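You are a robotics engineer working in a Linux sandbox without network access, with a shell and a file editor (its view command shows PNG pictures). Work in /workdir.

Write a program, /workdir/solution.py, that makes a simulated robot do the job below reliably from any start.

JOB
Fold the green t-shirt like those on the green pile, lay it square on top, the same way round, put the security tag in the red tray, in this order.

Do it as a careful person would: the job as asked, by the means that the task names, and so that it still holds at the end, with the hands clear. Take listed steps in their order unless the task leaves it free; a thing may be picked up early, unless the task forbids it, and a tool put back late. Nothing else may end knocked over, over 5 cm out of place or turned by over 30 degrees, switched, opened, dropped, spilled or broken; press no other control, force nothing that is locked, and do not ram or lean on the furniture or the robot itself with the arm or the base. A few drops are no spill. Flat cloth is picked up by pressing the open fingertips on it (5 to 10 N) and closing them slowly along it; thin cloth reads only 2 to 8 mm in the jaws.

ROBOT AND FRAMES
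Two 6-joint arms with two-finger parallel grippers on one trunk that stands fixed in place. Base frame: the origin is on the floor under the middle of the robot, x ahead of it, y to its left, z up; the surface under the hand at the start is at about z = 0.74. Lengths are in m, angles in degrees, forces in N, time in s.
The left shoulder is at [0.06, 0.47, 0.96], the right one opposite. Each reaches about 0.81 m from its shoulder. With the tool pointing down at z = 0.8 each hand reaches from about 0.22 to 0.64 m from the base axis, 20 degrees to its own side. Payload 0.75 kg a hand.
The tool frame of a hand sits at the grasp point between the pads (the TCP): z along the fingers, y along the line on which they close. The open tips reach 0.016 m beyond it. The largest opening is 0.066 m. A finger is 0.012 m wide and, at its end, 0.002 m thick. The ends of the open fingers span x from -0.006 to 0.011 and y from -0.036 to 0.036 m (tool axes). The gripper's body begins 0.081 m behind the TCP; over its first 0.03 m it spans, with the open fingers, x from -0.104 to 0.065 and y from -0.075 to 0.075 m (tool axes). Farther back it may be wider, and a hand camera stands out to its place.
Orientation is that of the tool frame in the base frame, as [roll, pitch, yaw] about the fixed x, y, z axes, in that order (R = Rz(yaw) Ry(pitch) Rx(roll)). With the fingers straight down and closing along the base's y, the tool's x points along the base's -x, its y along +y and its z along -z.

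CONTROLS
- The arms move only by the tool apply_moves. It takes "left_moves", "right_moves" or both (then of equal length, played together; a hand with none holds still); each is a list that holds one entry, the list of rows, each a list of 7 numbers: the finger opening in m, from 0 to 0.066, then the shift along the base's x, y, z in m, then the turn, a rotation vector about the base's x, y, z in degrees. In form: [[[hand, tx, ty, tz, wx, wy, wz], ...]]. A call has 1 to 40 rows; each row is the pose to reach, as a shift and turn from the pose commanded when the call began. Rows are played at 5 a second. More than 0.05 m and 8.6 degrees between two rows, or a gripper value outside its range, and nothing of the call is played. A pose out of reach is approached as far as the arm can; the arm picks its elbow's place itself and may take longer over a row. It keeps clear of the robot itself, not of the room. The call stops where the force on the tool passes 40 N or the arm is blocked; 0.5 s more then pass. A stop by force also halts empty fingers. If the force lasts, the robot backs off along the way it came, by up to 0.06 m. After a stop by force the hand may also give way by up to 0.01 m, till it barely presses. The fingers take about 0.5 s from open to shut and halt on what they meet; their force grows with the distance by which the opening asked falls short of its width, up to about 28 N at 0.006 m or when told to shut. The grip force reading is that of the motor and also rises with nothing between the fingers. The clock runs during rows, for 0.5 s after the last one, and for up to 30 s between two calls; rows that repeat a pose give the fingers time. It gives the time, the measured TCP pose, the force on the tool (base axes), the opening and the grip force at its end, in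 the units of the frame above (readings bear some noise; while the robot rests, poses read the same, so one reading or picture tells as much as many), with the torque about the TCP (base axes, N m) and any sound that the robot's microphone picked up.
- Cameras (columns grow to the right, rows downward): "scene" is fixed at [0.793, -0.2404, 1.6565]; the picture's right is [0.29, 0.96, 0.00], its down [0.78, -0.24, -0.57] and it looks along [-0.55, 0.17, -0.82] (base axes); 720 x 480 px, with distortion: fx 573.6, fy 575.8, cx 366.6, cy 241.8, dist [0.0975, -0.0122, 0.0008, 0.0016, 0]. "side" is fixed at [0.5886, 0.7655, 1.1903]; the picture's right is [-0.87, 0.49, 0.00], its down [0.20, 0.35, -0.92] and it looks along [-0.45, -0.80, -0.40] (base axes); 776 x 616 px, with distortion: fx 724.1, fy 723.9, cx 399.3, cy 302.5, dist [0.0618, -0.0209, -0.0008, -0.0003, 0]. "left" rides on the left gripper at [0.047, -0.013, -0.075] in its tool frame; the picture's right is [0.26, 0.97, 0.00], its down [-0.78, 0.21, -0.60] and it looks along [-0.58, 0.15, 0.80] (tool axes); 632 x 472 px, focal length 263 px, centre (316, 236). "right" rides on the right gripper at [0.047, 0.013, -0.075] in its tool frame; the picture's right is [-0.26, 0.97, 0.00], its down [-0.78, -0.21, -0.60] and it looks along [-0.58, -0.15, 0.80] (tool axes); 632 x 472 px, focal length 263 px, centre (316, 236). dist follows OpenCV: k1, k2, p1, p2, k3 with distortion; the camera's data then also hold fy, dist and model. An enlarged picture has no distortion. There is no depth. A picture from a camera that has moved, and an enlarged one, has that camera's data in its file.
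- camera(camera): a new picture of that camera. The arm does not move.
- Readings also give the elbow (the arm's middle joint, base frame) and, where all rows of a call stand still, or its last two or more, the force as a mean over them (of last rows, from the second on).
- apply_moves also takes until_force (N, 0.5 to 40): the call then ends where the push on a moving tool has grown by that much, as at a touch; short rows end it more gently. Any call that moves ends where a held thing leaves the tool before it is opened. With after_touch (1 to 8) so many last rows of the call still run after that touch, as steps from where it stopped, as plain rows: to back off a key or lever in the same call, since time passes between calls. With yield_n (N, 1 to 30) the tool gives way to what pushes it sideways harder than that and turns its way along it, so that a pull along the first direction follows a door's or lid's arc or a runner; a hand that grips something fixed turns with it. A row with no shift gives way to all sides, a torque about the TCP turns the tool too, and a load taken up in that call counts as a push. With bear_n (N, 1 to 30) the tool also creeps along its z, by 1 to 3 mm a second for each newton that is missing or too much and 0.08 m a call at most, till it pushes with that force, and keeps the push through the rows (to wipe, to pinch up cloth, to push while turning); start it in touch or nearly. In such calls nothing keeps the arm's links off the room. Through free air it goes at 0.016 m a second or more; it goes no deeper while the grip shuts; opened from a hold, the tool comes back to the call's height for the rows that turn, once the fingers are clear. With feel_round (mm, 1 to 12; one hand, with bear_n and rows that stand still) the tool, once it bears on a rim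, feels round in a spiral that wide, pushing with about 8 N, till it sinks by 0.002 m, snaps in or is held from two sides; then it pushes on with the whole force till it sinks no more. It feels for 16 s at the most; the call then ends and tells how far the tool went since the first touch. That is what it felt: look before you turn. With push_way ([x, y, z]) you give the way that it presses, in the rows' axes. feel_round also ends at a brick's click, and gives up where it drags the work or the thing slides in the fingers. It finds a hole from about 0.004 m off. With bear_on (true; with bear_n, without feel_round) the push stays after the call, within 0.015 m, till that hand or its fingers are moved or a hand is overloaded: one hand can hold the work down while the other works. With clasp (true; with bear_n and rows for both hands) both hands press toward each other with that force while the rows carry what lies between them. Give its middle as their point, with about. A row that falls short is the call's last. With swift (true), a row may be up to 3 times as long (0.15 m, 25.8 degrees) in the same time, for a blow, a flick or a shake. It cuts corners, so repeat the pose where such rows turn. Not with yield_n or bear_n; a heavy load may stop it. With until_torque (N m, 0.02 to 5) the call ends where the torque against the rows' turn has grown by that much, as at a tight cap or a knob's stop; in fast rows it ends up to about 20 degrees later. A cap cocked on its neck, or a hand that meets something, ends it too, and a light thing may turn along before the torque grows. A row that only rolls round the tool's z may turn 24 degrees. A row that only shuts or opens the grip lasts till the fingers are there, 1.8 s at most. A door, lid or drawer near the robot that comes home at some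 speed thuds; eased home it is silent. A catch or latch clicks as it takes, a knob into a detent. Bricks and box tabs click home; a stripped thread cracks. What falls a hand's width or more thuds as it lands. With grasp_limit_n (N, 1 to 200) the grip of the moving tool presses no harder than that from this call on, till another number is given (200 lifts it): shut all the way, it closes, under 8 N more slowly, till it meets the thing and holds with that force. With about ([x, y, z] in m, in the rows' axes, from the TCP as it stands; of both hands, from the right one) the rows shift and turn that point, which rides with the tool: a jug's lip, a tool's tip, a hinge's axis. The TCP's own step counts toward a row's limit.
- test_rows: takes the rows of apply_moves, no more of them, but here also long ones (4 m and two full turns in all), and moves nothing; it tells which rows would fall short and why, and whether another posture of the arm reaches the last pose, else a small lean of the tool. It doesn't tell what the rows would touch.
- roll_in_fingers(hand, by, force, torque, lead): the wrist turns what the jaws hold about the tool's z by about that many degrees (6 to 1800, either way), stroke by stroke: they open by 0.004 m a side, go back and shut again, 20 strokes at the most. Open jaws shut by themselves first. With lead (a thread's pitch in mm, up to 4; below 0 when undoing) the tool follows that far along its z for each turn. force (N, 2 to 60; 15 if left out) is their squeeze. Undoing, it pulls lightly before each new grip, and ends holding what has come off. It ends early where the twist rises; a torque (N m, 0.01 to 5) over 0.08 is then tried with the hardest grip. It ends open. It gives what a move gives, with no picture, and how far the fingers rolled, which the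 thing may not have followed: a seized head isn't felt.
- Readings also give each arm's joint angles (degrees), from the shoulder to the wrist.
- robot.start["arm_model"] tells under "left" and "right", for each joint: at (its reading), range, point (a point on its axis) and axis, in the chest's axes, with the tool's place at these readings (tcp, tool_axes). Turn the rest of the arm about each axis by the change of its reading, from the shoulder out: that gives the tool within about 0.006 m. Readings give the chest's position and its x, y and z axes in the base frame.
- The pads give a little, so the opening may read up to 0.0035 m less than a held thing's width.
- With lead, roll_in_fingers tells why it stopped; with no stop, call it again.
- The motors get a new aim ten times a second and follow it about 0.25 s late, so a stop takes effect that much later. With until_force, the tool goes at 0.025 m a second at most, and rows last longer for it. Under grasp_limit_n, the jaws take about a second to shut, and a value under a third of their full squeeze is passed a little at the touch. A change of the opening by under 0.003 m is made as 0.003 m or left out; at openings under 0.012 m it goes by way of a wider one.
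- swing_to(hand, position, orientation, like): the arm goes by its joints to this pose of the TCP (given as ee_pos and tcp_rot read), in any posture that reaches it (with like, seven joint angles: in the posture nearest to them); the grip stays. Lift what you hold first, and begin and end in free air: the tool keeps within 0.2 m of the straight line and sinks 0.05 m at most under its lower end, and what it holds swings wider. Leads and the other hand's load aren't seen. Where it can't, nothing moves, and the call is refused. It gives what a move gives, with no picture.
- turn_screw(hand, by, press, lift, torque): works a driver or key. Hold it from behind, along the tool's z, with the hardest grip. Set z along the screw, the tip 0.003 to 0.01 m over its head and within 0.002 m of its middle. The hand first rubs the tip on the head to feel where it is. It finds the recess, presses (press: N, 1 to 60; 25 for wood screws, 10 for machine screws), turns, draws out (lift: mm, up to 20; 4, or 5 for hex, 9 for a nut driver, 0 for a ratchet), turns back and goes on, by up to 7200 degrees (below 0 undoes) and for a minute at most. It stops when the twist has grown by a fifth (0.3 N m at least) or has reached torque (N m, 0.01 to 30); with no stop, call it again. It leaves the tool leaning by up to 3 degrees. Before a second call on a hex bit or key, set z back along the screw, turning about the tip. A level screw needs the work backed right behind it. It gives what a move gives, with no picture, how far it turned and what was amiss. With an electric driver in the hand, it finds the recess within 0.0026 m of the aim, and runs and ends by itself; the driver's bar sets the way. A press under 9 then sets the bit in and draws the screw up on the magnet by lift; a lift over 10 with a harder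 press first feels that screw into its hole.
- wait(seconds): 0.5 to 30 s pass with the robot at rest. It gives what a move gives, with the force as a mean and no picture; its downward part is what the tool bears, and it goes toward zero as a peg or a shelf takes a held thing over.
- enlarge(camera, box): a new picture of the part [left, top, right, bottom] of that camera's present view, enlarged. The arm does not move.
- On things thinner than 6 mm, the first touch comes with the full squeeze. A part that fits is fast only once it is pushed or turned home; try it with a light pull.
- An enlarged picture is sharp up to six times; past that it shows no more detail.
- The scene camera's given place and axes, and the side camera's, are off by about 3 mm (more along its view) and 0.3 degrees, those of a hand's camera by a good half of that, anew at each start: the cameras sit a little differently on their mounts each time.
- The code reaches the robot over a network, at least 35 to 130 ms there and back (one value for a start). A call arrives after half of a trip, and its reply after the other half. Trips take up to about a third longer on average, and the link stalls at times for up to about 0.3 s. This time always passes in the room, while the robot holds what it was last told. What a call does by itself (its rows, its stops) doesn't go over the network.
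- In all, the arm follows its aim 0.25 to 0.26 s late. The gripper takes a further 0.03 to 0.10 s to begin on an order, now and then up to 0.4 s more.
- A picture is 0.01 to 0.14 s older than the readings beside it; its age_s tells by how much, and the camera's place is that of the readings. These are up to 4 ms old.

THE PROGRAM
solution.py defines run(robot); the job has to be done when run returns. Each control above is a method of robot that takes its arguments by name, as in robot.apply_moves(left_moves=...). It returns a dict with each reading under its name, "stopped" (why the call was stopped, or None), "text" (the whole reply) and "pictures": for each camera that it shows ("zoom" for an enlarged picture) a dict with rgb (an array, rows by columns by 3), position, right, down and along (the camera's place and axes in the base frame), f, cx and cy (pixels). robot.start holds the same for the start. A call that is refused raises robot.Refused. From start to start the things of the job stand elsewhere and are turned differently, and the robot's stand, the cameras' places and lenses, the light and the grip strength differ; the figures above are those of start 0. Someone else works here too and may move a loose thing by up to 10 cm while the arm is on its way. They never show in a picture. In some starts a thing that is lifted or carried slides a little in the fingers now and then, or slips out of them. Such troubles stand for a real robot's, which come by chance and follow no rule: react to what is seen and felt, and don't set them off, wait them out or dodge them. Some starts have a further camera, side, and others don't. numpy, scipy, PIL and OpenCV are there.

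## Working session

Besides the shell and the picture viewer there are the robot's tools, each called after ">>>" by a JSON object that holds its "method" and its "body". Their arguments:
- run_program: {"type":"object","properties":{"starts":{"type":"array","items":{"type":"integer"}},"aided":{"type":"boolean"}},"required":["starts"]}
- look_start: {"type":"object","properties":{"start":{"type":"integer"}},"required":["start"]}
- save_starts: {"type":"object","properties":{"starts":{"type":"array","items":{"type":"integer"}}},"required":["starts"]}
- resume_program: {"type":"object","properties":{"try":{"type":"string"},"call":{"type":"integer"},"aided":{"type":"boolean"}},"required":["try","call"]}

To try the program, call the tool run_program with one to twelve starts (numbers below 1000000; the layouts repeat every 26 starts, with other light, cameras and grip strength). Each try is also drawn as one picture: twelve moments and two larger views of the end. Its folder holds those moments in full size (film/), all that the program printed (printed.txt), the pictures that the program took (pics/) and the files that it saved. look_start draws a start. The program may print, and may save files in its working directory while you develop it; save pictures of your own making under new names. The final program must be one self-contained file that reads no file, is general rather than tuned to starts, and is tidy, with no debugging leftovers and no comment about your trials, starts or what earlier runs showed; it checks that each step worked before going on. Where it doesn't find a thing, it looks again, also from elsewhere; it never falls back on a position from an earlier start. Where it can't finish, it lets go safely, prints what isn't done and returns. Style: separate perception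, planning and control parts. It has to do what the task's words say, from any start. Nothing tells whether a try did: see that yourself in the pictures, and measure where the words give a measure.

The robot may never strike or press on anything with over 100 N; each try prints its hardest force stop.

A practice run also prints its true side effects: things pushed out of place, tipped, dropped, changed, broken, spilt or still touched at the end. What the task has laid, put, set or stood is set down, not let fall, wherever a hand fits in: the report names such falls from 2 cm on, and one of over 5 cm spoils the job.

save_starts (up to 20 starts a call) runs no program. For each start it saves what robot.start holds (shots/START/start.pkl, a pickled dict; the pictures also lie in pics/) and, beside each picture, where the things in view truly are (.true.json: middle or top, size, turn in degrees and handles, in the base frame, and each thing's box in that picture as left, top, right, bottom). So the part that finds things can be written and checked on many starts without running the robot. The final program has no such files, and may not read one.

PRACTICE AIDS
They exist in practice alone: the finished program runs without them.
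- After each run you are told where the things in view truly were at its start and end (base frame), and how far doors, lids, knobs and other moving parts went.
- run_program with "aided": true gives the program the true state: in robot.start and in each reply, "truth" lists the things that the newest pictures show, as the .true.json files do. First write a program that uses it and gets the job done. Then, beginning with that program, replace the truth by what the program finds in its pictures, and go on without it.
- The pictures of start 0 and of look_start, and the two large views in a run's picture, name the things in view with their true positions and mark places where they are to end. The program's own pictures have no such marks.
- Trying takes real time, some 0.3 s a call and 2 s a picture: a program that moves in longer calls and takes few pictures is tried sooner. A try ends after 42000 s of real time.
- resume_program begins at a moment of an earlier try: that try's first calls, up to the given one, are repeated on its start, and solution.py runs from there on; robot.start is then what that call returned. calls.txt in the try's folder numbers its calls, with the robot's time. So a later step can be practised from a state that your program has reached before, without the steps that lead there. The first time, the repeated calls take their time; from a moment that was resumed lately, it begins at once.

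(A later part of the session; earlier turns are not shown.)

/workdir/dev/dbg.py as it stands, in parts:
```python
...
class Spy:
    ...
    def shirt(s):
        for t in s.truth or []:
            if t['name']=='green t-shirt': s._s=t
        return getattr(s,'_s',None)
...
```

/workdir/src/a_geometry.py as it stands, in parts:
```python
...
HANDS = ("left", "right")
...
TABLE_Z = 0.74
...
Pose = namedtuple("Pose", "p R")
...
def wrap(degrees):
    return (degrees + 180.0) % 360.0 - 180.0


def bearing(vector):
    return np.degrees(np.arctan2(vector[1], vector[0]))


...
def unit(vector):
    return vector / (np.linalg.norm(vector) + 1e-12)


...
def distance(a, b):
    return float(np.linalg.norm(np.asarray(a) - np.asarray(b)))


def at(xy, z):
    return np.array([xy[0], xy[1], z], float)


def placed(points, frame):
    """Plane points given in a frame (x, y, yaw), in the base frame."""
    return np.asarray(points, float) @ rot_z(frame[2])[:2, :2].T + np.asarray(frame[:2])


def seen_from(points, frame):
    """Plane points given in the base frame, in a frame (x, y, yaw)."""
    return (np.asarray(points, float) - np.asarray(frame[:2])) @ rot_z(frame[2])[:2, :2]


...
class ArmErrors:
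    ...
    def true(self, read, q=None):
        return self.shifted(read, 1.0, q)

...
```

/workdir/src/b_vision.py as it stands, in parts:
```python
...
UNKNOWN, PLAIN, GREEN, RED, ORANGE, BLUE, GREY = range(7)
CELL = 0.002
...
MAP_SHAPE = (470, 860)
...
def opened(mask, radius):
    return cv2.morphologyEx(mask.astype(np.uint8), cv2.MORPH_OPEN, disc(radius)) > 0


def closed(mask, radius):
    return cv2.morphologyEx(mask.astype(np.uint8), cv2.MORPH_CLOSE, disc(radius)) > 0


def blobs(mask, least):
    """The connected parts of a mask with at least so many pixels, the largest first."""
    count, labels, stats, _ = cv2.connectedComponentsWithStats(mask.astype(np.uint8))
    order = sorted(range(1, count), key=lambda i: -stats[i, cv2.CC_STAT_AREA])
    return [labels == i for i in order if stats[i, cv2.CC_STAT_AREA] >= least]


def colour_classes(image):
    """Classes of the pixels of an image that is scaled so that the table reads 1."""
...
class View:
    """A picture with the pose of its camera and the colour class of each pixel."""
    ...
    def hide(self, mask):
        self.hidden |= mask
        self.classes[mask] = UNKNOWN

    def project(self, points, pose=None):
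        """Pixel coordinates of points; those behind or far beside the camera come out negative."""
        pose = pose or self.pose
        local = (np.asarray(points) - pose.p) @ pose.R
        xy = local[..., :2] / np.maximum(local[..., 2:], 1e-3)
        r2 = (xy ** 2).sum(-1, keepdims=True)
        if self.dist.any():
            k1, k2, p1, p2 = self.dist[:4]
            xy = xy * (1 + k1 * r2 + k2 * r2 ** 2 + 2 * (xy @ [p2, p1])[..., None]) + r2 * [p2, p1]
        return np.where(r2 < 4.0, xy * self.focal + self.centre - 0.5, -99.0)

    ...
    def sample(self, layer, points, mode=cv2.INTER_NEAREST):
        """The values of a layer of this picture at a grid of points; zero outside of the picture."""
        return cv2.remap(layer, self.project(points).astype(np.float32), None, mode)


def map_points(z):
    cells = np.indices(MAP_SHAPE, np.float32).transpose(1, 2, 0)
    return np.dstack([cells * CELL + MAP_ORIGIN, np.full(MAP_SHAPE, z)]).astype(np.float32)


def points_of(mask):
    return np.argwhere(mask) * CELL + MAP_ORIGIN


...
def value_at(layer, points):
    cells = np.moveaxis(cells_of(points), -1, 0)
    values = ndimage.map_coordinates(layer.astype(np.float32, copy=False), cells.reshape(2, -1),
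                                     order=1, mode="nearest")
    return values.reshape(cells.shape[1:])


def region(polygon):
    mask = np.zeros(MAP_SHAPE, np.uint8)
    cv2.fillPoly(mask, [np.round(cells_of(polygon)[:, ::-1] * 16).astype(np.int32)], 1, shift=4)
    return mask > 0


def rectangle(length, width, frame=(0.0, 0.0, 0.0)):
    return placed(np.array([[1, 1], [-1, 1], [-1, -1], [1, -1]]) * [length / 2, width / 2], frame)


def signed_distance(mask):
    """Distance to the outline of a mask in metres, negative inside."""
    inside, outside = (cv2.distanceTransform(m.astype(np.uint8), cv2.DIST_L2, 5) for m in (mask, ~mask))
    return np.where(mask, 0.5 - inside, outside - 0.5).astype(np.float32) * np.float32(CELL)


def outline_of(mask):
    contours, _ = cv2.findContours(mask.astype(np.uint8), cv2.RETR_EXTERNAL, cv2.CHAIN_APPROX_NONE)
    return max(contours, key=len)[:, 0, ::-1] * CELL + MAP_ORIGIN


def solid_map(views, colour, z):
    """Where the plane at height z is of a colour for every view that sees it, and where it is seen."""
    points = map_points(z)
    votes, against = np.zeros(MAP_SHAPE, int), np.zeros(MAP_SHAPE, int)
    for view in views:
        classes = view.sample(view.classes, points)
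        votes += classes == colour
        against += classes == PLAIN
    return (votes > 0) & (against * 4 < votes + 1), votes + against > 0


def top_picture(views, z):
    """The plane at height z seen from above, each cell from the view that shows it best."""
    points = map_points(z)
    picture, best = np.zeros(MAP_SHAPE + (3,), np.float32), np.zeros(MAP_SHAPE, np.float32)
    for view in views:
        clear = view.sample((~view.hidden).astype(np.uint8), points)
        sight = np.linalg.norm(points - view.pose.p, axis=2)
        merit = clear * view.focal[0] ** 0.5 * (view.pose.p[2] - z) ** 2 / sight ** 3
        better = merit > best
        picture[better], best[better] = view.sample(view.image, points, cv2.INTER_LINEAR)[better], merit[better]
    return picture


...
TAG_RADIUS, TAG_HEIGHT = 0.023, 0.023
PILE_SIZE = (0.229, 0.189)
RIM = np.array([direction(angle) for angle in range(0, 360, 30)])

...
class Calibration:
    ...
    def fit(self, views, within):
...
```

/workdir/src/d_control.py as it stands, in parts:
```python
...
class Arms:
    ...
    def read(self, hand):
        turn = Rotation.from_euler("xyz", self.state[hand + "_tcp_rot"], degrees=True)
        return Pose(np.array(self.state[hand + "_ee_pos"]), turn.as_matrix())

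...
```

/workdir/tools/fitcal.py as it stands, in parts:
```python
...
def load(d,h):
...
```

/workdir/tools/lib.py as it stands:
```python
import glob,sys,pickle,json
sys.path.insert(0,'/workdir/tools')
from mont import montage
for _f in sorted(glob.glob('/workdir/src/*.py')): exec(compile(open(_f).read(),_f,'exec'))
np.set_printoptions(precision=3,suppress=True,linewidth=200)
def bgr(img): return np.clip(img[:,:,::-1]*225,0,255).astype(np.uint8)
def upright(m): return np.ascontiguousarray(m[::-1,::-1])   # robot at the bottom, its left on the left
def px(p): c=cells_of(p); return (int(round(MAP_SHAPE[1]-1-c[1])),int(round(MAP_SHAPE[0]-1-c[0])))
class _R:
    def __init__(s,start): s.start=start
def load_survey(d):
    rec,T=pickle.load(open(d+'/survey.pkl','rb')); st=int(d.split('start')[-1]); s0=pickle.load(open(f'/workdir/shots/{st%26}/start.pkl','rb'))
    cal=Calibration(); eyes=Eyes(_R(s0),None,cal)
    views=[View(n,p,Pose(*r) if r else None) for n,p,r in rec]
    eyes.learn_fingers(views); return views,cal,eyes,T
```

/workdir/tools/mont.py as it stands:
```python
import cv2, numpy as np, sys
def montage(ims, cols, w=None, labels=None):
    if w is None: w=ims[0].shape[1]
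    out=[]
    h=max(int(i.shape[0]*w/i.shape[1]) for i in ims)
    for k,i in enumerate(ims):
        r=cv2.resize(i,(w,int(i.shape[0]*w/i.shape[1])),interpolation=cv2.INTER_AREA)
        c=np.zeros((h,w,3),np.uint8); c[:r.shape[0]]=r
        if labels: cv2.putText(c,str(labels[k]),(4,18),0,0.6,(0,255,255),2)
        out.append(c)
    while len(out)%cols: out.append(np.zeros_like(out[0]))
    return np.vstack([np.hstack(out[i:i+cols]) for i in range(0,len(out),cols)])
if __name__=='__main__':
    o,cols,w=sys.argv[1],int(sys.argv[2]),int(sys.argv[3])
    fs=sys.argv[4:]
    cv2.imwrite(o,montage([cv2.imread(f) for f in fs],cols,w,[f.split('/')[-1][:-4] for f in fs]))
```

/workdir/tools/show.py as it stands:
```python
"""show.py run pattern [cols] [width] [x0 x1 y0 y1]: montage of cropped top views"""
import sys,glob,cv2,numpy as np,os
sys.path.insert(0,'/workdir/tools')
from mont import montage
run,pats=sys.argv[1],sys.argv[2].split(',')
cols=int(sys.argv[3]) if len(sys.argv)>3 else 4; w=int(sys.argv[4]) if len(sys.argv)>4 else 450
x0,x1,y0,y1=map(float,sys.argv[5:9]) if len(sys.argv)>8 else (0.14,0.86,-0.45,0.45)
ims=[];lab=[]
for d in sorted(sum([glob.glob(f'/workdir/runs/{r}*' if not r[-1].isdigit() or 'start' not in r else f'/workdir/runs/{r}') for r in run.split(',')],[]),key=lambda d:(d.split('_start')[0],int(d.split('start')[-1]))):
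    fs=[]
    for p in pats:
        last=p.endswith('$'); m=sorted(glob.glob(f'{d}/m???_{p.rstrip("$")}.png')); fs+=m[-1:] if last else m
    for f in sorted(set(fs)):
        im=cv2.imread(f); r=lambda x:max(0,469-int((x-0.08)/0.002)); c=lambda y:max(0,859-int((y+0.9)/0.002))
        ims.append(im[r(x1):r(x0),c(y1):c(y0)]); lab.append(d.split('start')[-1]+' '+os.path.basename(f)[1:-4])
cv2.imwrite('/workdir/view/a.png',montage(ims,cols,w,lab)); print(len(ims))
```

View /workdir/view/a.png

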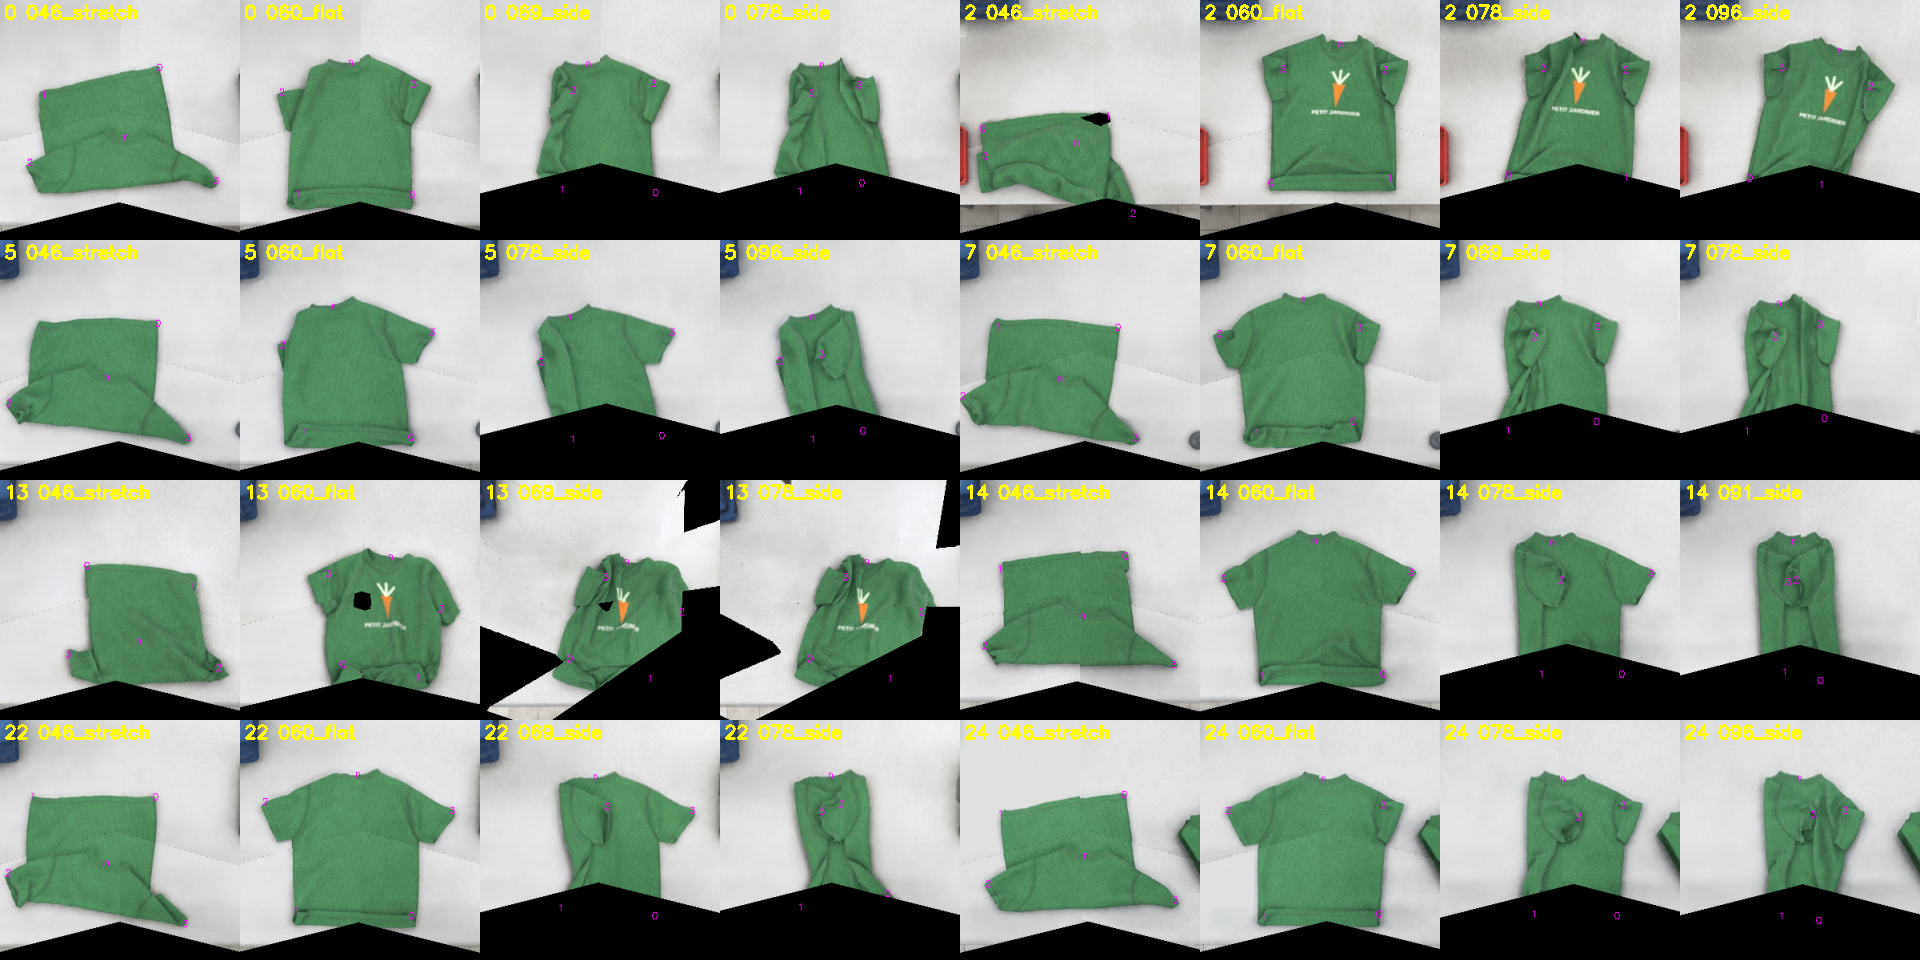

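```bash
cd /workdir && python3 tools/show.py 008_start14,008_start24 flat,sleeve,side 5 380 0.2 0.72 -0.27 0.27; cat runs/008_start14/trace.txt | cut -c1-260 | tail -n 42; head -n 2 runs/008_start13/trace.txt; ls runs/008_start14/pics | tail -n 12
```

```text
10
[37 52s 323r] pinched l[0.479 0.274 0.794] w3.3/23 Fz0.5 r[ 0.4   -0.106  0.746] w3.6/22 Fz8.7 
      own [0.596, -0.054, 0.742] [0.451, 0.106, 0.742] [0.479, 0.282, 0.741] [0.385, -0.112, 0.741] neck [0.555, 0.056, 0.742] open 0.38 top 0.811
[38 58s 396r] spread l[0.333 0.221 0.755] w3.3/23 Fz-4.3 r[ 0.322 -0.22   0.753] w3.6/23 Fz-4.3 
      own [0.587, -0.11, 0.742] [0.563, 0.199, 0.742] [0.372, 0.251, 0.745] [0.309, -0.226, 0.751] neck [0.438, 0.002, 0.746] open 0.62 top 0.774
[46 63s 416r] stretch l[0.443 0.166 1.088] w66.0/0 Fz-3.4 r[ 0.442 -0.168  1.086] w65.7/0 Fz-3.7 
      own [0.59, -0.112, 0.742] [0.557, 0.2, 0.742] [0.365, 0.238, 0.745] [0.318, -0.232, 0.744] neck [0.442, -0.005, 0.746] open 0.65 top 0.773
[46 63s 416r] pinch {'left': (array([0.544, 0.181]), np.float64(-30.884651036359166), np.float64(5.0)), 'right': (array([ 0.573, -0.096]), np.float64(36.107134240955276), np.float64(15.0))}
[48 67s 422r] down l[0.544 0.18  0.747] w39.9/0 Fz2.4 r[ 0.574 -0.095  0.75 ] w39.6/0 Fz10.2 
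      own [0.594, -0.112, 0.742] [0.555, 0.2, 0.742] [0.365, 0.238, 0.745] [0.318, -0.232, 0.744] neck [0.442, -0.005, 0.746] open 0.65 top 0.773
[49 74s 498r] pinched l[0.545 0.175 0.746] w2.7/23 Fz8.9 r[ 0.575 -0.09   0.75 ] w3.0/6 Fz9.4 
      own [0.578, -0.098, 0.742] [0.545, 0.177, 0.741] [0.372, 0.239, 0.746] [0.323, -0.231, 0.744] neck [0.451, -0.007, 0.747] open 0.63 top 0.772
[50 78s 532r] hang l[0.731 0.138 1.173] w2.7/23 Fz-4.1 r[ 0.73  -0.136  1.171] w3.0/6 Fz-4.8 
      own [0.739, -0.139, 1.167] [0.73, 0.142, 1.18] [0.774, 0.163, 0.843] [0.762, -0.17, 0.837] neck [0.795, 0.008, 0.779] open 0.18 top 1.196
[60 87s 598r] flat l[0.445 0.168 1.089] w65.7/0 Fz-4.0 r[ 0.442 -0.168  1.088] w65.7/0 Fz-4.1 
      own [0.295, -0.156, 0.743] [0.291, 0.147, 0.748] [0.534, 0.241, 0.752] [0.55, -0.227, 0.746] neck [0.629, 0.015, 0.745] open 0.85 top 0.765
[60 87s 598r] pinch {'left': (array([0.535, 0.226]), np.float64(2.80713518625889), np.float64(5.0))}
[62 91s 602r] down l[0.536 0.228 0.747] w35.7/0 Fz3.8 r[ 0.443 -0.168  1.088] w65.7/0 Fz-4.3 
      own [0.295, -0.156, 0.743] [0.291, 0.147, 0.748] [0.535, 0.243, 0.75] [0.55, -0.227, 0.746] neck [0.629, 0.015, 0.745] open 0.85 top 0.765
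[63 93s 623r] pinched l[0.537 0.224 0.746] w3.0/22 Fz7.7 r[ 0.443 -0.168  1.088] w65.7/0 Fz-3.3 
      own [0.295, -0.156, 0.743] [0.291, 0.148, 0.748] [0.534, 0.23, 0.758] [0.55, -0.227, 0.746] neck [0.628, 0.015, 0.746] open 0.86 top 0.765
[64 96s 655r] over l[ 0.553 -0.007  0.752] w3.0/21 Fz8.7 r[ 0.443 -0.168  1.088] w65.7/0 Fz-2.7 
      own [0.295, -0.156, 0.744] [0.334, 0.121, 0.755] [0.547, 0.006, 0.763] [0.549, -0.227, 0.746] neck [0.63, 0.012, 0.744] open 0.68 top 0.776
[69 100s 678r] sleeve l[0.369 0.163 1.078] w66.0/0 Fz3.7 r[ 0.369 -0.164  1.086] w65.7/0 Fz2.8 
      own [0.297, -0.155, 0.743] [0.331, 0.125, 0.751] [0.536, -0.005, 0.768] [0.55, -0.227, 0.746] neck [0.627, 0.019, 0.744] open 0.68 top 0.776
[69 100s 678r] pinch {'left': (array([0.347, 0.116]), np.float64(-1.0197237090720606), np.float64(5.0))}
[71 104s 683r] down l[0.346 0.117 0.748] w35.7/0 Fz6.4 r[ 0.369 -0.164  1.086] w65.7/0 Fz1.9 
      own [0.297, -0.155, 0.743] [0.334, 0.123, 0.747] [0.536, -0.005, 0.768] [0.55, -0.227, 0.746] neck [0.627, 0.019, 0.744] open 0.68 top 0.774
[72 107s 706r] pinched l[0.346 0.114 0.747] w3.9/23 Fz9.2 r[ 0.369 -0.164  1.086] w65.7/0 Fz2.2 
      own [0.297, -0.155, 0.743] [0.333, 0.118, 0.754] [0.536, -0.005, 0.768] [0.55, -0.227, 0.746] neck [0.627, 0.019, 0.744] open 0.68 top 0.773
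[78 112s 748r] side l[0.366 0.162 1.074] w66.0/0 Fz-3.7 r[ 0.366 -0.165  1.085] w65.7/0 Fz3.5 
      own [0.294, -0.155, 0.744] [0.293, 0.047, 0.776] [0.529, -0.003, 0.768] [0.548, -0.225, 0.746] neck [0.625, 0.02, 0.746] open 0.68 top 0.787
[78 112s 748r] pinch {'right': (array([ 0.547, -0.21 ]), np.float64(8.088202168479175), np.float64(5.0))}
[80 116s 752r] down l[0.365 0.162 1.075] w66.0/0 Fz-4.5 r[ 0.545 -0.213  0.748] w35.7/0 Fz8.5 
      own [0.294, -0.155, 0.744] [0.293, 0.047, 0.776] [0.529, -0.003, 0.768] [0.549, -0.226, 0.742] neck [0.625, 0.02, 0.746] open 0.68 top 0.787
[81 118s 771r] pinched l[0.365 0.162 1.075] w66.0/0 Fz-3.7 r[ 0.547 -0.211  0.748] w2.4/15 Fz10.1 
      own [0.299, -0.162, 0.744] [0.298, 0.04, 0.776] [0.531, -0.009, 0.768] [0.547, -0.215, 0.744] neck [0.626, 0.013, 0.745] open 0.67 top 0.787
[82 121s 797r] over l[0.365 0.162 1.075] w66.0/0 Fz-3.8 r[0.537 0.04  0.756] w2.1/15 Fz9.1 
      own [0.277, -0.049, 0.754] [0.299, 0.039, 0.775] [0.534, 0.021, 0.752] [0.538, 0.039, 0.751] neck [0.63, 0.021, 0.743] open 0.47 top 0.787
[87 125s 821r] sleeve l[0.364 0.165 1.081] w66.0/0 Fz-4.0 r[ 0.364 -0.161  1.078] w66.0/0 Fz0.0 
      own [0.277, -0.051, 0.758] [0.3, 0.039, 0.775] [0.529, 0.01, 0.757] [0.527, 0.03, 0.755] neck [0.628, 0.016, 0.743] open 0.47 top 0.787
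[91 126s 823r] side l[0.364 0.165 1.082] w66.0/0 Fz-2.1 r[ 0.365 -0.164  1.08 ] w66.0/0 Fz0.5 
      own [0.277, -0.051, 0.758] [0.3, 0.039, 0.775] [0.529, 0.01, 0.757] [0.527, 0.03, 0.755] neck [0.628, 0.016, 0.743] open 0.47 top 0.787
[23 16s 28r] cal 0.45610110572691537 [[0.7038, 0.3473, -0.304, 1.5129, 3.3884, 2.8771, -0.083, -0.6673, 0.026, -0.0004, -0.0031, 0.0008], [0.3608, -0.6394, 0.4378, -0.9251, 0.5356, 1.5889, -0.1306, -0.0129, -0.0009, -0.0011, 0.0009, -0.0021]]
[23 16s 31r] variant 1 0.23000000417232513 0.4980001151561737 [  0.481   0.159 -17.867]
100_left.json
100_left.png
101_right.json
101_right.png
102_scene.json
102_scene.png
104_left.json
104_left.png
105_right.json
105_right.png
106_scene.json
106_scene.png
```

View /workdir/view/a.png

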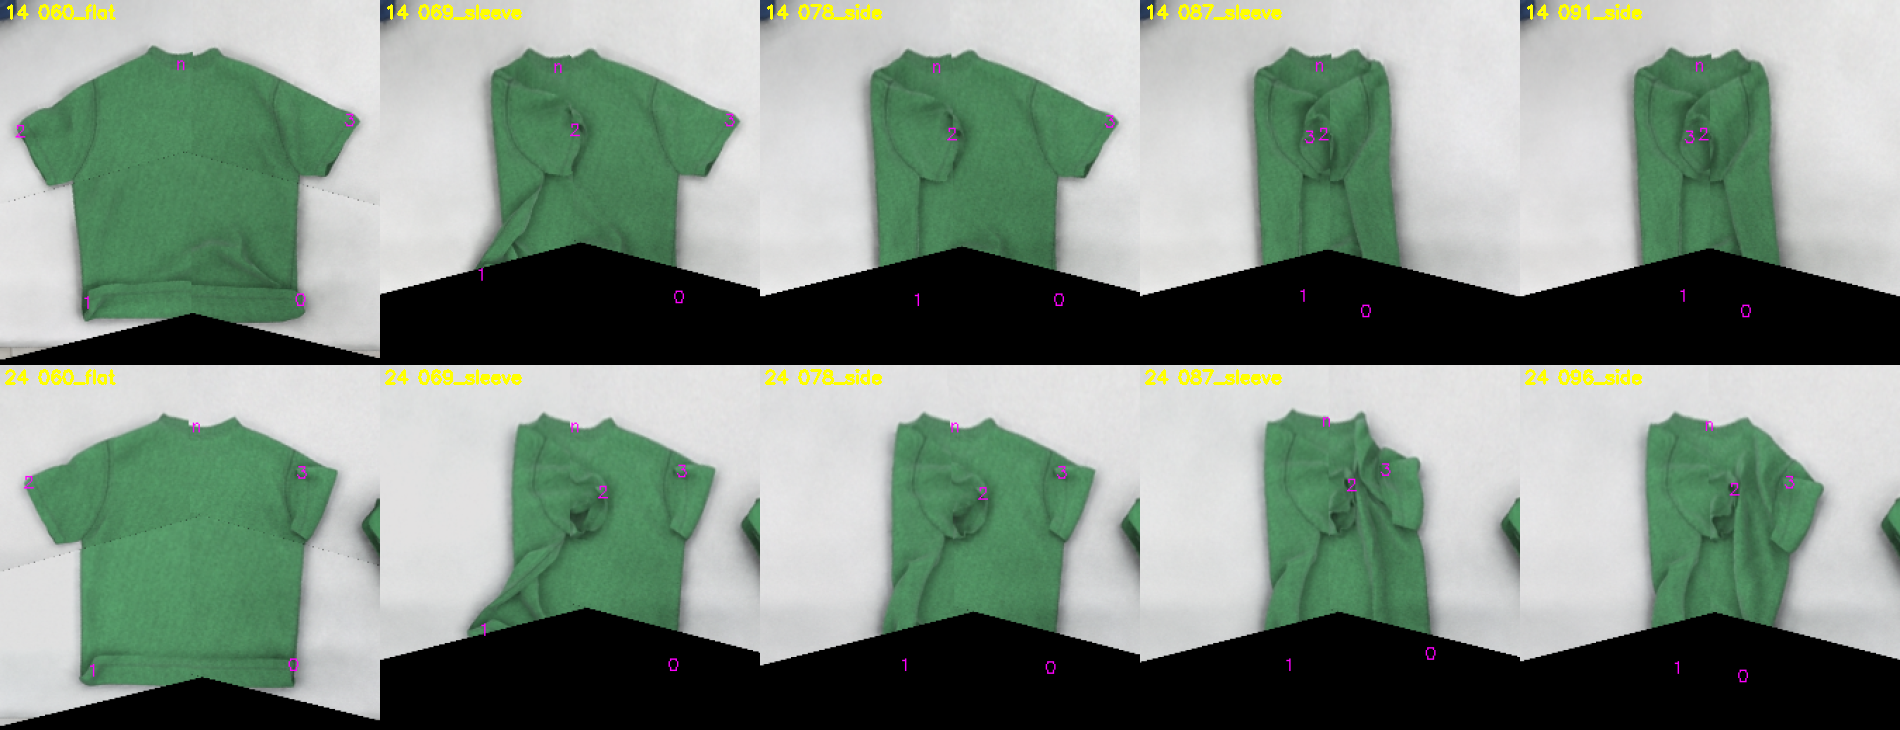

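```bash
cd /workdir && grep -v own runs/008_start13/trace.txt | cut -c1-200 | sed -n 3,32p; grep -h STOP runs/008_*/trace.txt; sed -n 34,40p runs/008_start13/calls.txt | cut -c1-300
```

```text
[25 27s 38r] tray held l[0.493 0.206 0.754] w3.4/12 Fz2.6 r[ 0.451 -0.171  1.141] w66.0/0 Fz-7.2 
[26 29s 41r] tray set l[0.34  0.474 0.761] w3.4/12 Fz2.5 r[ 0.451 -0.17   1.141] w66.0/0 Fz-7.5 
[28 33s 43r] pinch {'right': (array([ 0.554, -0.052]), np.float64(40.21134972650992), np.float64(20.0))}
[31 45s 210r] pinched l[0.338 0.326 1.08 ] w34.3/0 Fz-4.2 r[ 0.557 -0.053  0.75 ] w4.1/7 Fz8.3 
[32 51s 298r] laid l[0.338 0.326 1.08 ] w34.3/0 Fz-4.2 r[ 0.474 -0.268  0.788] w4.1/6 Fz-0.6 
[34 51s 302r] pinch {'left': (array([0.351, 0.044]), np.float64(-55.642408930039046), np.float64(5.0))}
[37 62s 449r] pinched l[0.354 0.045 0.742] w4.8/8 Fz9.0 r[ 0.474 -0.269  0.787] w4.1/6 Fz-1.4 
[38 68s 543r] spread l[0.326 0.217 0.754] w4.8/8 Fz-4.0 r[ 0.327 -0.219  0.755] w4.1/6 Fz-5.2 
[46 75s 592r] stretch l[0.443 0.165 1.087] w66.0/0 Fz-4.0 r[ 0.443 -0.166  1.088] w66.0/0 Fz-2.3 
[46 75s 592r] pinch {'left': (array([0.548, 0.069]), np.float64(-39.404319518350974), np.float64(15.0)), 'right': (array([ 0.502, -0.161]), np.float64(34.93275386159289), np.float64(5.0))}
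[49 87s 677r] pinched l[0.549 0.064 0.742] w3.1/6 Fz8.9 r[ 0.503 -0.16   0.749] w5.4/29 Fz9.9 
[50 91s 715r] hang l[0.726 0.128 1.174] w2.7/5 Fz-4.6 r[ 0.725 -0.123  1.173] w4.8/29 Fz-1.0 
[60 101s 799r] flat l[0.446 0.172 1.042] w66.0/0 Fz-2.7 r[ 0.446 -0.179  1.043] w66.0/0 Fz-1.7 
[60 101s 799r] pinch {'left': (array([0.545, 0.065]), np.float64(-9.876757321394422), np.float64(15.0)), 'right': (array([0.331, 0.03 ]), np.float64(61.54618341606634), np.float64(5.0))}
[63 107s 838r] pinched l[0.552 0.069 0.744] w3.1/23 Fz9.0 r[0.338 0.029 0.748] w3.1/24 Fz10.1 
[64 109s 862r] over l[ 0.541 -0.021  0.751] w2.7/23 Fz8.5 r[0.341 0.049 0.748] w3.1/24 Fz6.5 
[69 113s 895r] side l[0.499 0.017 0.898] w66.0/0 Fz-2.7 r[0.34  0.007 0.893] w66.0/0 Fz-2.0 
[69 113s 895r] pinch {'right': (array([ 0.452, -0.189]), np.float64(-4.391294510579513), np.float64(5.0)), 'left': (array([ 0.3  , -0.113]), np.float64(-67.63117908860717), np.float64(15.0))}
[70 114s 895r] STOP apply_moves stopped in row 1 (left hand): the arm was blocked (arm near the other arm); the commanded pose is now the measured one
[71 115s 896r] STOP apply_moves stopped in row 1 (left hand): the arm was blocked (arm near the other arm); the commanded pose is now the measured one
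[72 117s 897r] pinched l[0.499 0.017 0.89 ] w0.0/22 Fz2.8 r[0.34  0.007 0.883] w0.0/23 Fz3.5 
[73 118s 898r] over l[0.497 0.014 0.877] w0.0/22 Fz-1.0 r[0.339 0.006 0.878] w0.0/23 Fz2.6 
[75 121s 900r] STOP apply_moves stopped in row 1 (left hand): the arm was blocked (arm near the other arm); the commanded pose is now the measured one
[78 121s 902r] side l[0.498 0.034 0.905] w66.0/0 Fz1.5 r[0.344 0.037 0.933] w66.0/0 Fz2.1 
[70 114s 895r] STOP apply_moves stopped in row 1 (left hand): the arm was blocked (arm near the other arm); the commanded pose is now the measured one
[71 115s 896r] STOP apply_moves stopped in row 1 (left hand): the arm was blocked (arm near the other arm); the commanded pose is now the measured one
[75 121s 900r] STOP apply_moves stopped in row 1 (left hand): the arm was blocked (arm near the other arm); the commanded pose is now the measured one
34 51.0 s camera
35 53.7 s apply_moves
36 54.8 s apply_moves
37 62.0 s apply_moves
38 68.2 s apply_moves
39 71.4 s apply_moves
40 73.7 s apply_moves
```

View /workdir/runs/008_start13/film.png

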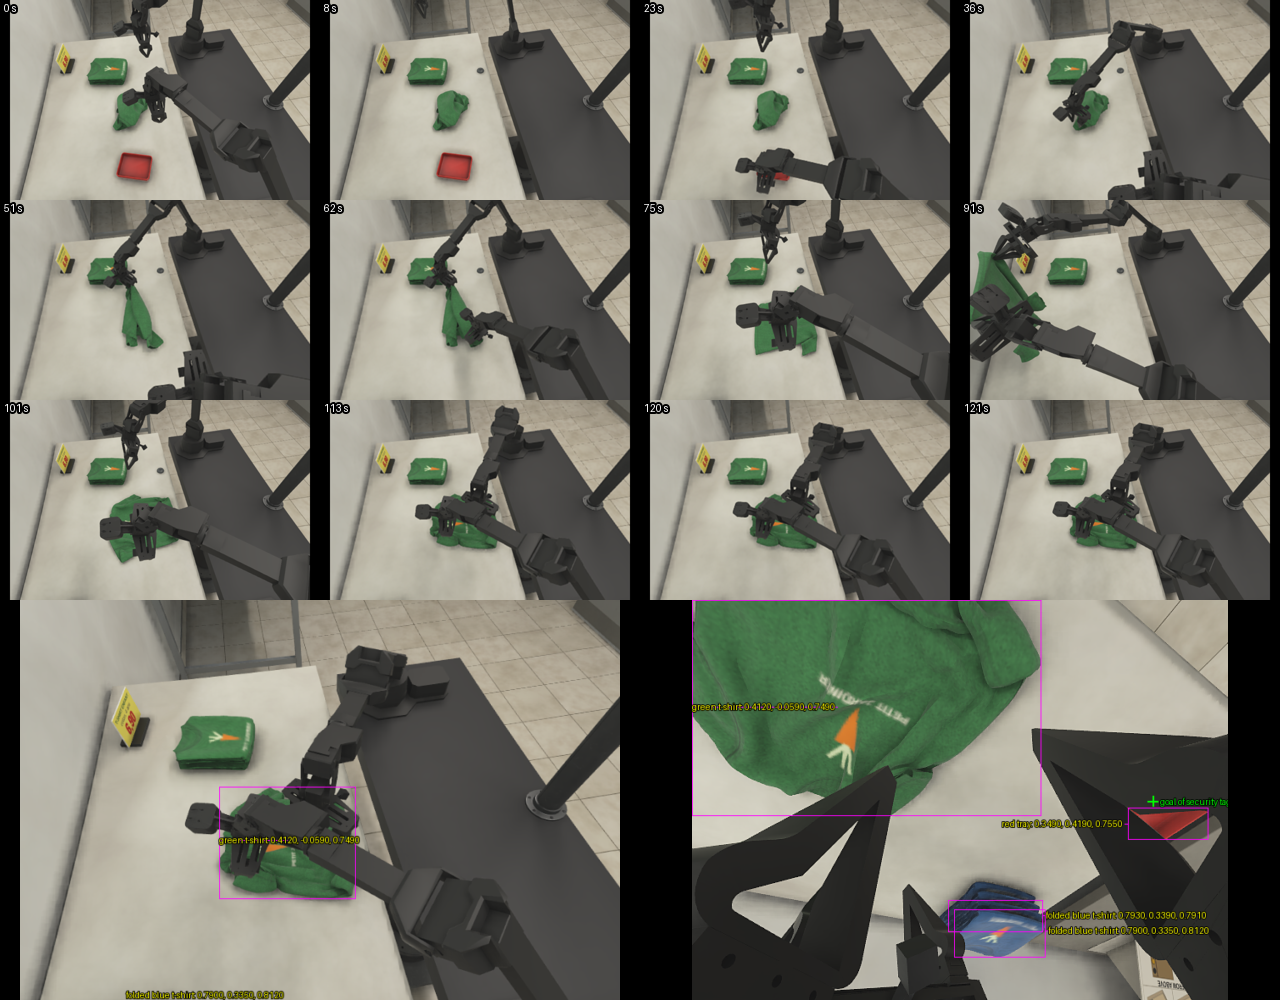

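```bash
cd /workdir
python3 - <<'E'
s=open('src/b_vision.py').read()
i=s.index('def solid_map'); j=s.index('def top_picture')
s=s[:i]+'''def colour_map(views, colours, z, solids=()):
    """Where the plane at height z has one of some colours in nearly all views, and where it is seen at all."""
    points = map_points(z)
    votes, against = np.zeros(MAP_SHAPE, np.float32), np.zeros(MAP_SHAPE, np.float32)
    for view in views:
        classes = view.sample(np.where(view.covered_by(solids), np.uint8(UNKNOWN), view.classes), points)
        weight = ((view.pose.p[2] - z) / np.linalg.norm(points - view.pose.p, axis=2)) ** 6
        match = np.isin(classes, colours)
        votes += weight * match
        against += weight * ~match * np.choose(classes, (0.0, 1.0, 1.0, 1.0, 1.0, 1.0, 0.3))
    return votes > 1.5 * against + 1e-4, votes + against > 1e-4


'''+s[j:]
s=s.replace('''    def project(self, points, pose=None):''','''    def covered_by(self, solids):
        """The pixels that convex solids, each given by its corners, take up."""
        mask = np.zeros(self.classes.shape, np.uint8)
        for corners in solids:
            local = (corners - self.pose.p) @ self.pose.R
            if local[:, 2].max() > 0.03:
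                pixels = local[:, :2] / np.maximum(local[:, 2:], 0.01) * self.focal + self.centre
                cv2.fillConvexPoly(mask, cv2.convexHull(pixels.astype(np.int32)), 1)
        return mask > 0

    def project(self, points, pose=None):''')
s+='''

def block(length, width, frame, top):
    """The corners of a box that stands on the table."""
    return np.array([at(corner, z) for corner in rectangle(length, width, frame) for z in (TABLE_Z, top)])


def fit_outline(field, points, guess, spread=(0.05, 0.05, 20.0), scale=0.004):
    """The frame near a guess that puts points on the outline whose signed distance is the field."""
    def residuals(x):
        return np.r_[value_at(field, placed(points, guess + x * spread)) / scale, 0.7 * x]

    x = np.zeros(3)
    for loss, width in (("soft_l1", 2.0), ("cauchy", 1.0)):
        x = least_squares(residuals, x, loss=loss, f_scale=width, diff_step=None, jac="3-point", max_nfev=40).x
    return guess + x * spread


def along_path(corners, step=0.01):
    """Points at even steps along a chain of corners."""
    corners = np.asarray(corners, float)
    return np.vstack([np.linspace(a, b, max(2, int(distance(a, b) / step) + 1))[:-1]
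                      for a, b in zip(corners[:-1], corners[1:])] + [corners[-1:]])


def green_patches(views, z, solids=()):
    """The patches of green cloth with their prints, the largest first, and where the plane is seen."""
    mask, seen = colour_map(views, (GREEN, ORANGE), z, solids)
    return [ndimage.binary_fill_holes(blob) for blob in blobs(opened(closed(mask, 2), 1), 500)], seen


def find_pile(views):
    """The frame of the pile's top shirt, x toward its collar: the green rectangle that bears a print. Or None."""
    prints = colour_map(views, (ORANGE,), PILE_TOP - 0.005)[0]
    for patch in green_patches(views, PILE_TOP - 0.008)[0]:
        centre, sides, angle = cv2.minAreaRect(outline_of(patch).astype(np.float32))
        if (prints & patch).sum() < 20 or not 0.15 < min(sides) < max(sides) < 0.34:
            continue
        to_collar = bearing(np.array(centre) - points_of(prints & patch).mean(0))
        guess = np.r_[centre, to_collar + wrap(4 * (angle - to_collar)) / 4]
        return fit_outline(signed_distance(patch), along_path(rectangle(*PILE_SIZE)[[0, 1, 2, 3, 0]]), guess)
    return None


# ======================================================================
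# Perception: the shirt
# ======================================================================

# Half of the flat shirt's outline. The frame sits between the collar's points, with x away from the hem.
SHIRT_LENGTH, HEM_WIDTH = 0.43, 0.314
HALF_SHIRT = np.array([(-0.014, 0.0), (-0.011, 0.028), (0.0, 0.045), (-0.012, 0.057), (-0.045, 0.13),
                       (-0.105, 0.24), (-0.19, 0.195), (-0.188, 0.16), (-SHIRT_LENGTH, HEM_WIDTH / 2),
                       (-SHIRT_LENGTH, 0.0)])


def both_halves(points):
    return np.vstack([points, np.asarray(points)[::-1] * [1, -1]])


class Cloth:
    """The loose shirt as it is seen from above."""

    def __init__(self, mask, printed):
        self.mask, self.printed = mask, printed
        self.field = signed_distance(mask)
        self.outline = outline_of(mask)
        self.centre = points_of(mask).mean(0)
        self.area = mask.sum() * CELL ** 2

    def share(self, polygon):
        """The part of a polygon that the cloth covers."""
        inside = region(polygon)
        return (inside & self.mask).sum() / max(inside.sum(), 1)

    def inward(self, point, radius=0.03):
        """The way into the cloth from a point of its outline."""
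        cells = points_of(self.mask)
        return unit(cells[np.linalg.norm(cells - point, axis=1) < radius].mean(0) - point)

    def tips(self):
        """The points that stand out from the bulk, the sharpest first."""
        out = value_at(signed_distance(opened(self.mask, 0.045 / CELL)), self.outline)
        out = ndimage.gaussian_filter1d(out + 0.1 * np.linalg.norm(self.outline - self.centre, axis=1), 2, mode="wrap")
        peaks = np.flatnonzero(out == ndimage.maximum_filter1d(out, 41, mode="wrap"))
        return self.outline[peaks[np.argsort(-out[peaks])]]

    def hems(self):
        """Frames of straight edges as wide as the hem with square sides, x into the cloth, with their misfit."""
        half = HEM_WIDTH / 2
        shape = along_path([(0.12, half), (0.0, half), (0.0, -half), (0.12, -half)])
        found = []
        for yaw in range(0, 360, 20):
            local = seen_from(self.outline, (0.0, 0.0, yaw))
            end = local[local[:, 0] < local[:, 0].min() + 0.08]
            guess = np.r_[placed([local[:, 0].min() + 0.02, (end[:, 1].min() + end[:, 1].max()) / 2], (0, 0, yaw)), yaw]
            frame = fit_outline(self.field, shape, guess)
            misfit = np.minimum(np.abs(value_at(self.field, placed(shape, frame))), 0.03).mean()
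            if all(distance(frame[:2], other[:2]) > 0.05 for _, other in found):
                found.append((misfit, frame))
        return sorted(found, key=lambda item: item[0])

    def corner(self, frame, way):
        """The point of the outline that lies farthest out one way, near the origin of a frame."""
        near = self.outline[np.linalg.norm(self.outline - frame[:2], axis=1) < 0.07]
        return near[np.argmax(seen_from(near, frame) @ way)] if len(near) else np.asarray(frame[:2])

    def fit_flat(self, guess):
        """The frame of the spread shirt."""
        shape = both_halves(np.vstack([along_path(HALF_SHIRT[:5], 0.006), along_path(HALF_SHIRT[7:])]))
        return fit_outline(self.field, shape, guess)


def find_cloth(views, solids, z=TABLE_Z + 0.004):
    """The largest patch of green on the table beside some solids, or None."""
    patches = [p for p in green_patches(views, z, solids)[0] if points_of(p)[:, 0].mean() < 0.85]
    if not patches:
        return None
    return Cloth(patches[0], (colour_map(views, (ORANGE,), z, solids)[0] & patches[0]).sum() > 30)
'''
s=s.replace("PILE_SIZE = (0.229, 0.189)\n","PILE_SIZE, PILE_TOP = (0.229, 0.189), TABLE_Z + 0.062\n")
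open('src/b_vision.py','w').write(s)
E
cat >> tools/lib.py <<'E'
def load_shot(f):
    rec,t=pickle.load(open(f,'rb')); views=[]
    for name,jpg,hid,pose,focal,centre,dist in rec:
        v=View.__new__(View); v.name=name; v.image=cv2.imdecode(jpg,1).astype(np.float32)/200; v.pose=v.given=Pose(*pose); v.focal,v.centre,v.dist=focal,centre,dist
        v.classes=colour_classes(cv2.GaussianBlur(v.image,(0,0),0.7)); v.hidden=np.zeros(v.classes.shape,bool)
        v.hide(np.unpackbits(hid)[:v.classes.size].reshape(v.classes.shape)>0); views.append(v)
    return views,t
def true_things(st):
    T={}
    for f in glob.glob(f'/workdir/shots/{st%26}/pics/*.true.json'):
        for t in json.load(open(f))['things']:
            if 'centre' in t and t['centre'][2]>=T.get(t['name'],t)['centre'][2]: T[t['name']]=t
    return T
def canvas(views,z=TABLE_Z+0.004): return upright(bgr(top_picture([v for v in views if v.name in HANDS] or views,z))).copy()
def draw(im,pts,col=(0,0,255),close=True): cv2.polylines(im,[np.array([px(p) for p in pts])],close,col,1)
def dot(im,p,col=(0,0,255)): cv2.circle(im,px(p[:2]),3,col,-1)
def crop(im,x0,x1,y0,y1):
    r=lambda x:max(0,469-int((x-0.08)/0.002)); c=lambda y:max(0,859-int((y+0.9)/0.002)); return im[r(x1):r(x0),c(y1):c(y0)]
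def save(ims,lab,cols,w): cv2.imwrite('/workdir/view/a.png',montage(ims,cols,w,lab))
def bystart(pat): return sorted(glob.glob(pat),key=lambda d:(d.split('_start')[0],int(d.split('start')[1].split('/')[0]),d))
E
python3 - <<'E'
exec(open('tools/lib.py').read())
import time
ims=[];lab=[]
for d in bystart('runs/006_*')+bystart('runs/008_*'):
    st=int(d.split('start')[-1])
    if '006' in d: views,cal,eyes,T=load_survey(d); cal.fit(views,0.09)
    else: views,_=load_shot(glob.glob(d+'/m*start.pkl')[0])
    views=[v for v in views if v.name in HANDS]
    t0=time.time(); pile=find_pile(views); T=true_things(st); im=canvas(views)
    tp=T.get('folded green t-shirt')
    print(st,pile,(pile-np.r_[tp['centre'][:2],tp['yaw']+90]) if tp and pile is not None else '',end=' ')
    solids=[block(0.25,0.21,pile,PILE_TOP)] if pile is not None else []
    c=find_cloth(views,solids); tips=c.tips(); print('tip',tips[0]-T['green t-shirt']['own_corners'][2][:2],round(c.area,3),round(time.time()-t0,1))
    draw(im,c.outline,(255,0,0)); dot(im,tips[0]); [dot(im,p,(0,255,255)) for p in tips[1:3]]
    if pile is not None: draw(im,rectangle(*PILE_SIZE,pile))
    ims.append(crop(im,0.25,0.8,-0.8,0.38)); lab.append(str(st))
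save(ims,lab,4,470)
E
```

```text
0 [ 0.506 -0.399 12.076] [-0.01  -0.002  0.076] tip [0.013 0.031] 0.03 3.6
3 [ 0.502 -0.589 15.062] [-0.002 -0.     1.062] tip [0.009 0.027] 0.031 3.0
4 [ 0.484 -0.502 12.785] [-0.005 -0.001 -1.215] tip [0.021 0.03 ] 0.032 2.8
6 [ 0.561 -0.211 21.716] [ 0.002 -0.005  2.716] tip [0.03  0.025] 0.032 3.4
8 [ 0.532 -0.173 -8.607] [ 0.001 -0.003  0.393] tip [0.023 0.03 ] 0.032 3.2
12 [ 0.537 -0.341 14.577] [-0.017 -0.002 -3.423] tip [-0.006  0.034] 0.031 3.4
15 [  0.58   -0.573 -23.863]  tip [0.008 0.032] 0.031 3.3
16 [  0.423  -0.184 -10.64 ] [ 0.001 -0.002  0.36 ] tip [0.016 0.035] 0.031 2.9
17 [ 0.59  -0.638 16.976] [ 0.003  0.004 -0.024] tip [0.03  0.018] 0.032 2.7
18 [ 0.394 -0.451  7.298] [-0.001  0.003  1.298] tip [0.012 0.037] 0.03 3.2
20 [ 0.628 -0.199 -7.091] [-0.005  0.001  0.909] tip [0.011 0.032] 0.031 3.1
23 [ 0.535 -0.498 -8.084] [-0.006  0.003 -0.084] tip [0.02  0.033] 0.033 2.7
0 [ 0.506 -0.399 11.812] [-0.01  -0.002 -0.188] tip [0.011 0.033] 0.03 2.6
2 [  0.559  -0.523 -16.665] [-0.008  0.006 -0.665] tip [0.006 0.039] 0.032 3.1
5 [  0.552  -0.511 -12.067]  tip [0.013 0.031] 0.03 3.2
7 [ 0.492 -0.466 15.572] [-0.008 -0.001 -0.428] tip [0.019 0.028] 0.031 3.3
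13 [  0.577  -0.43  -11.724] [-0.009  0.002 -0.724] tip [0.016 0.035] 0.032 3.2
14 [ 0.538 -0.5    9.412] [-0.003 -0.002 -1.588] tip [0.012 0.032] 0.031 3.2
22 [ 0.573 -0.386 -6.38 ] [-0.01   0.002 -1.38 ] tip [-0.003  0.033] 0.031 3.2
24 [ 0.448 -0.361 28.038] [-0.004 -0.001 -0.962] tip [0.024 0.024] 0.03 3.4
```

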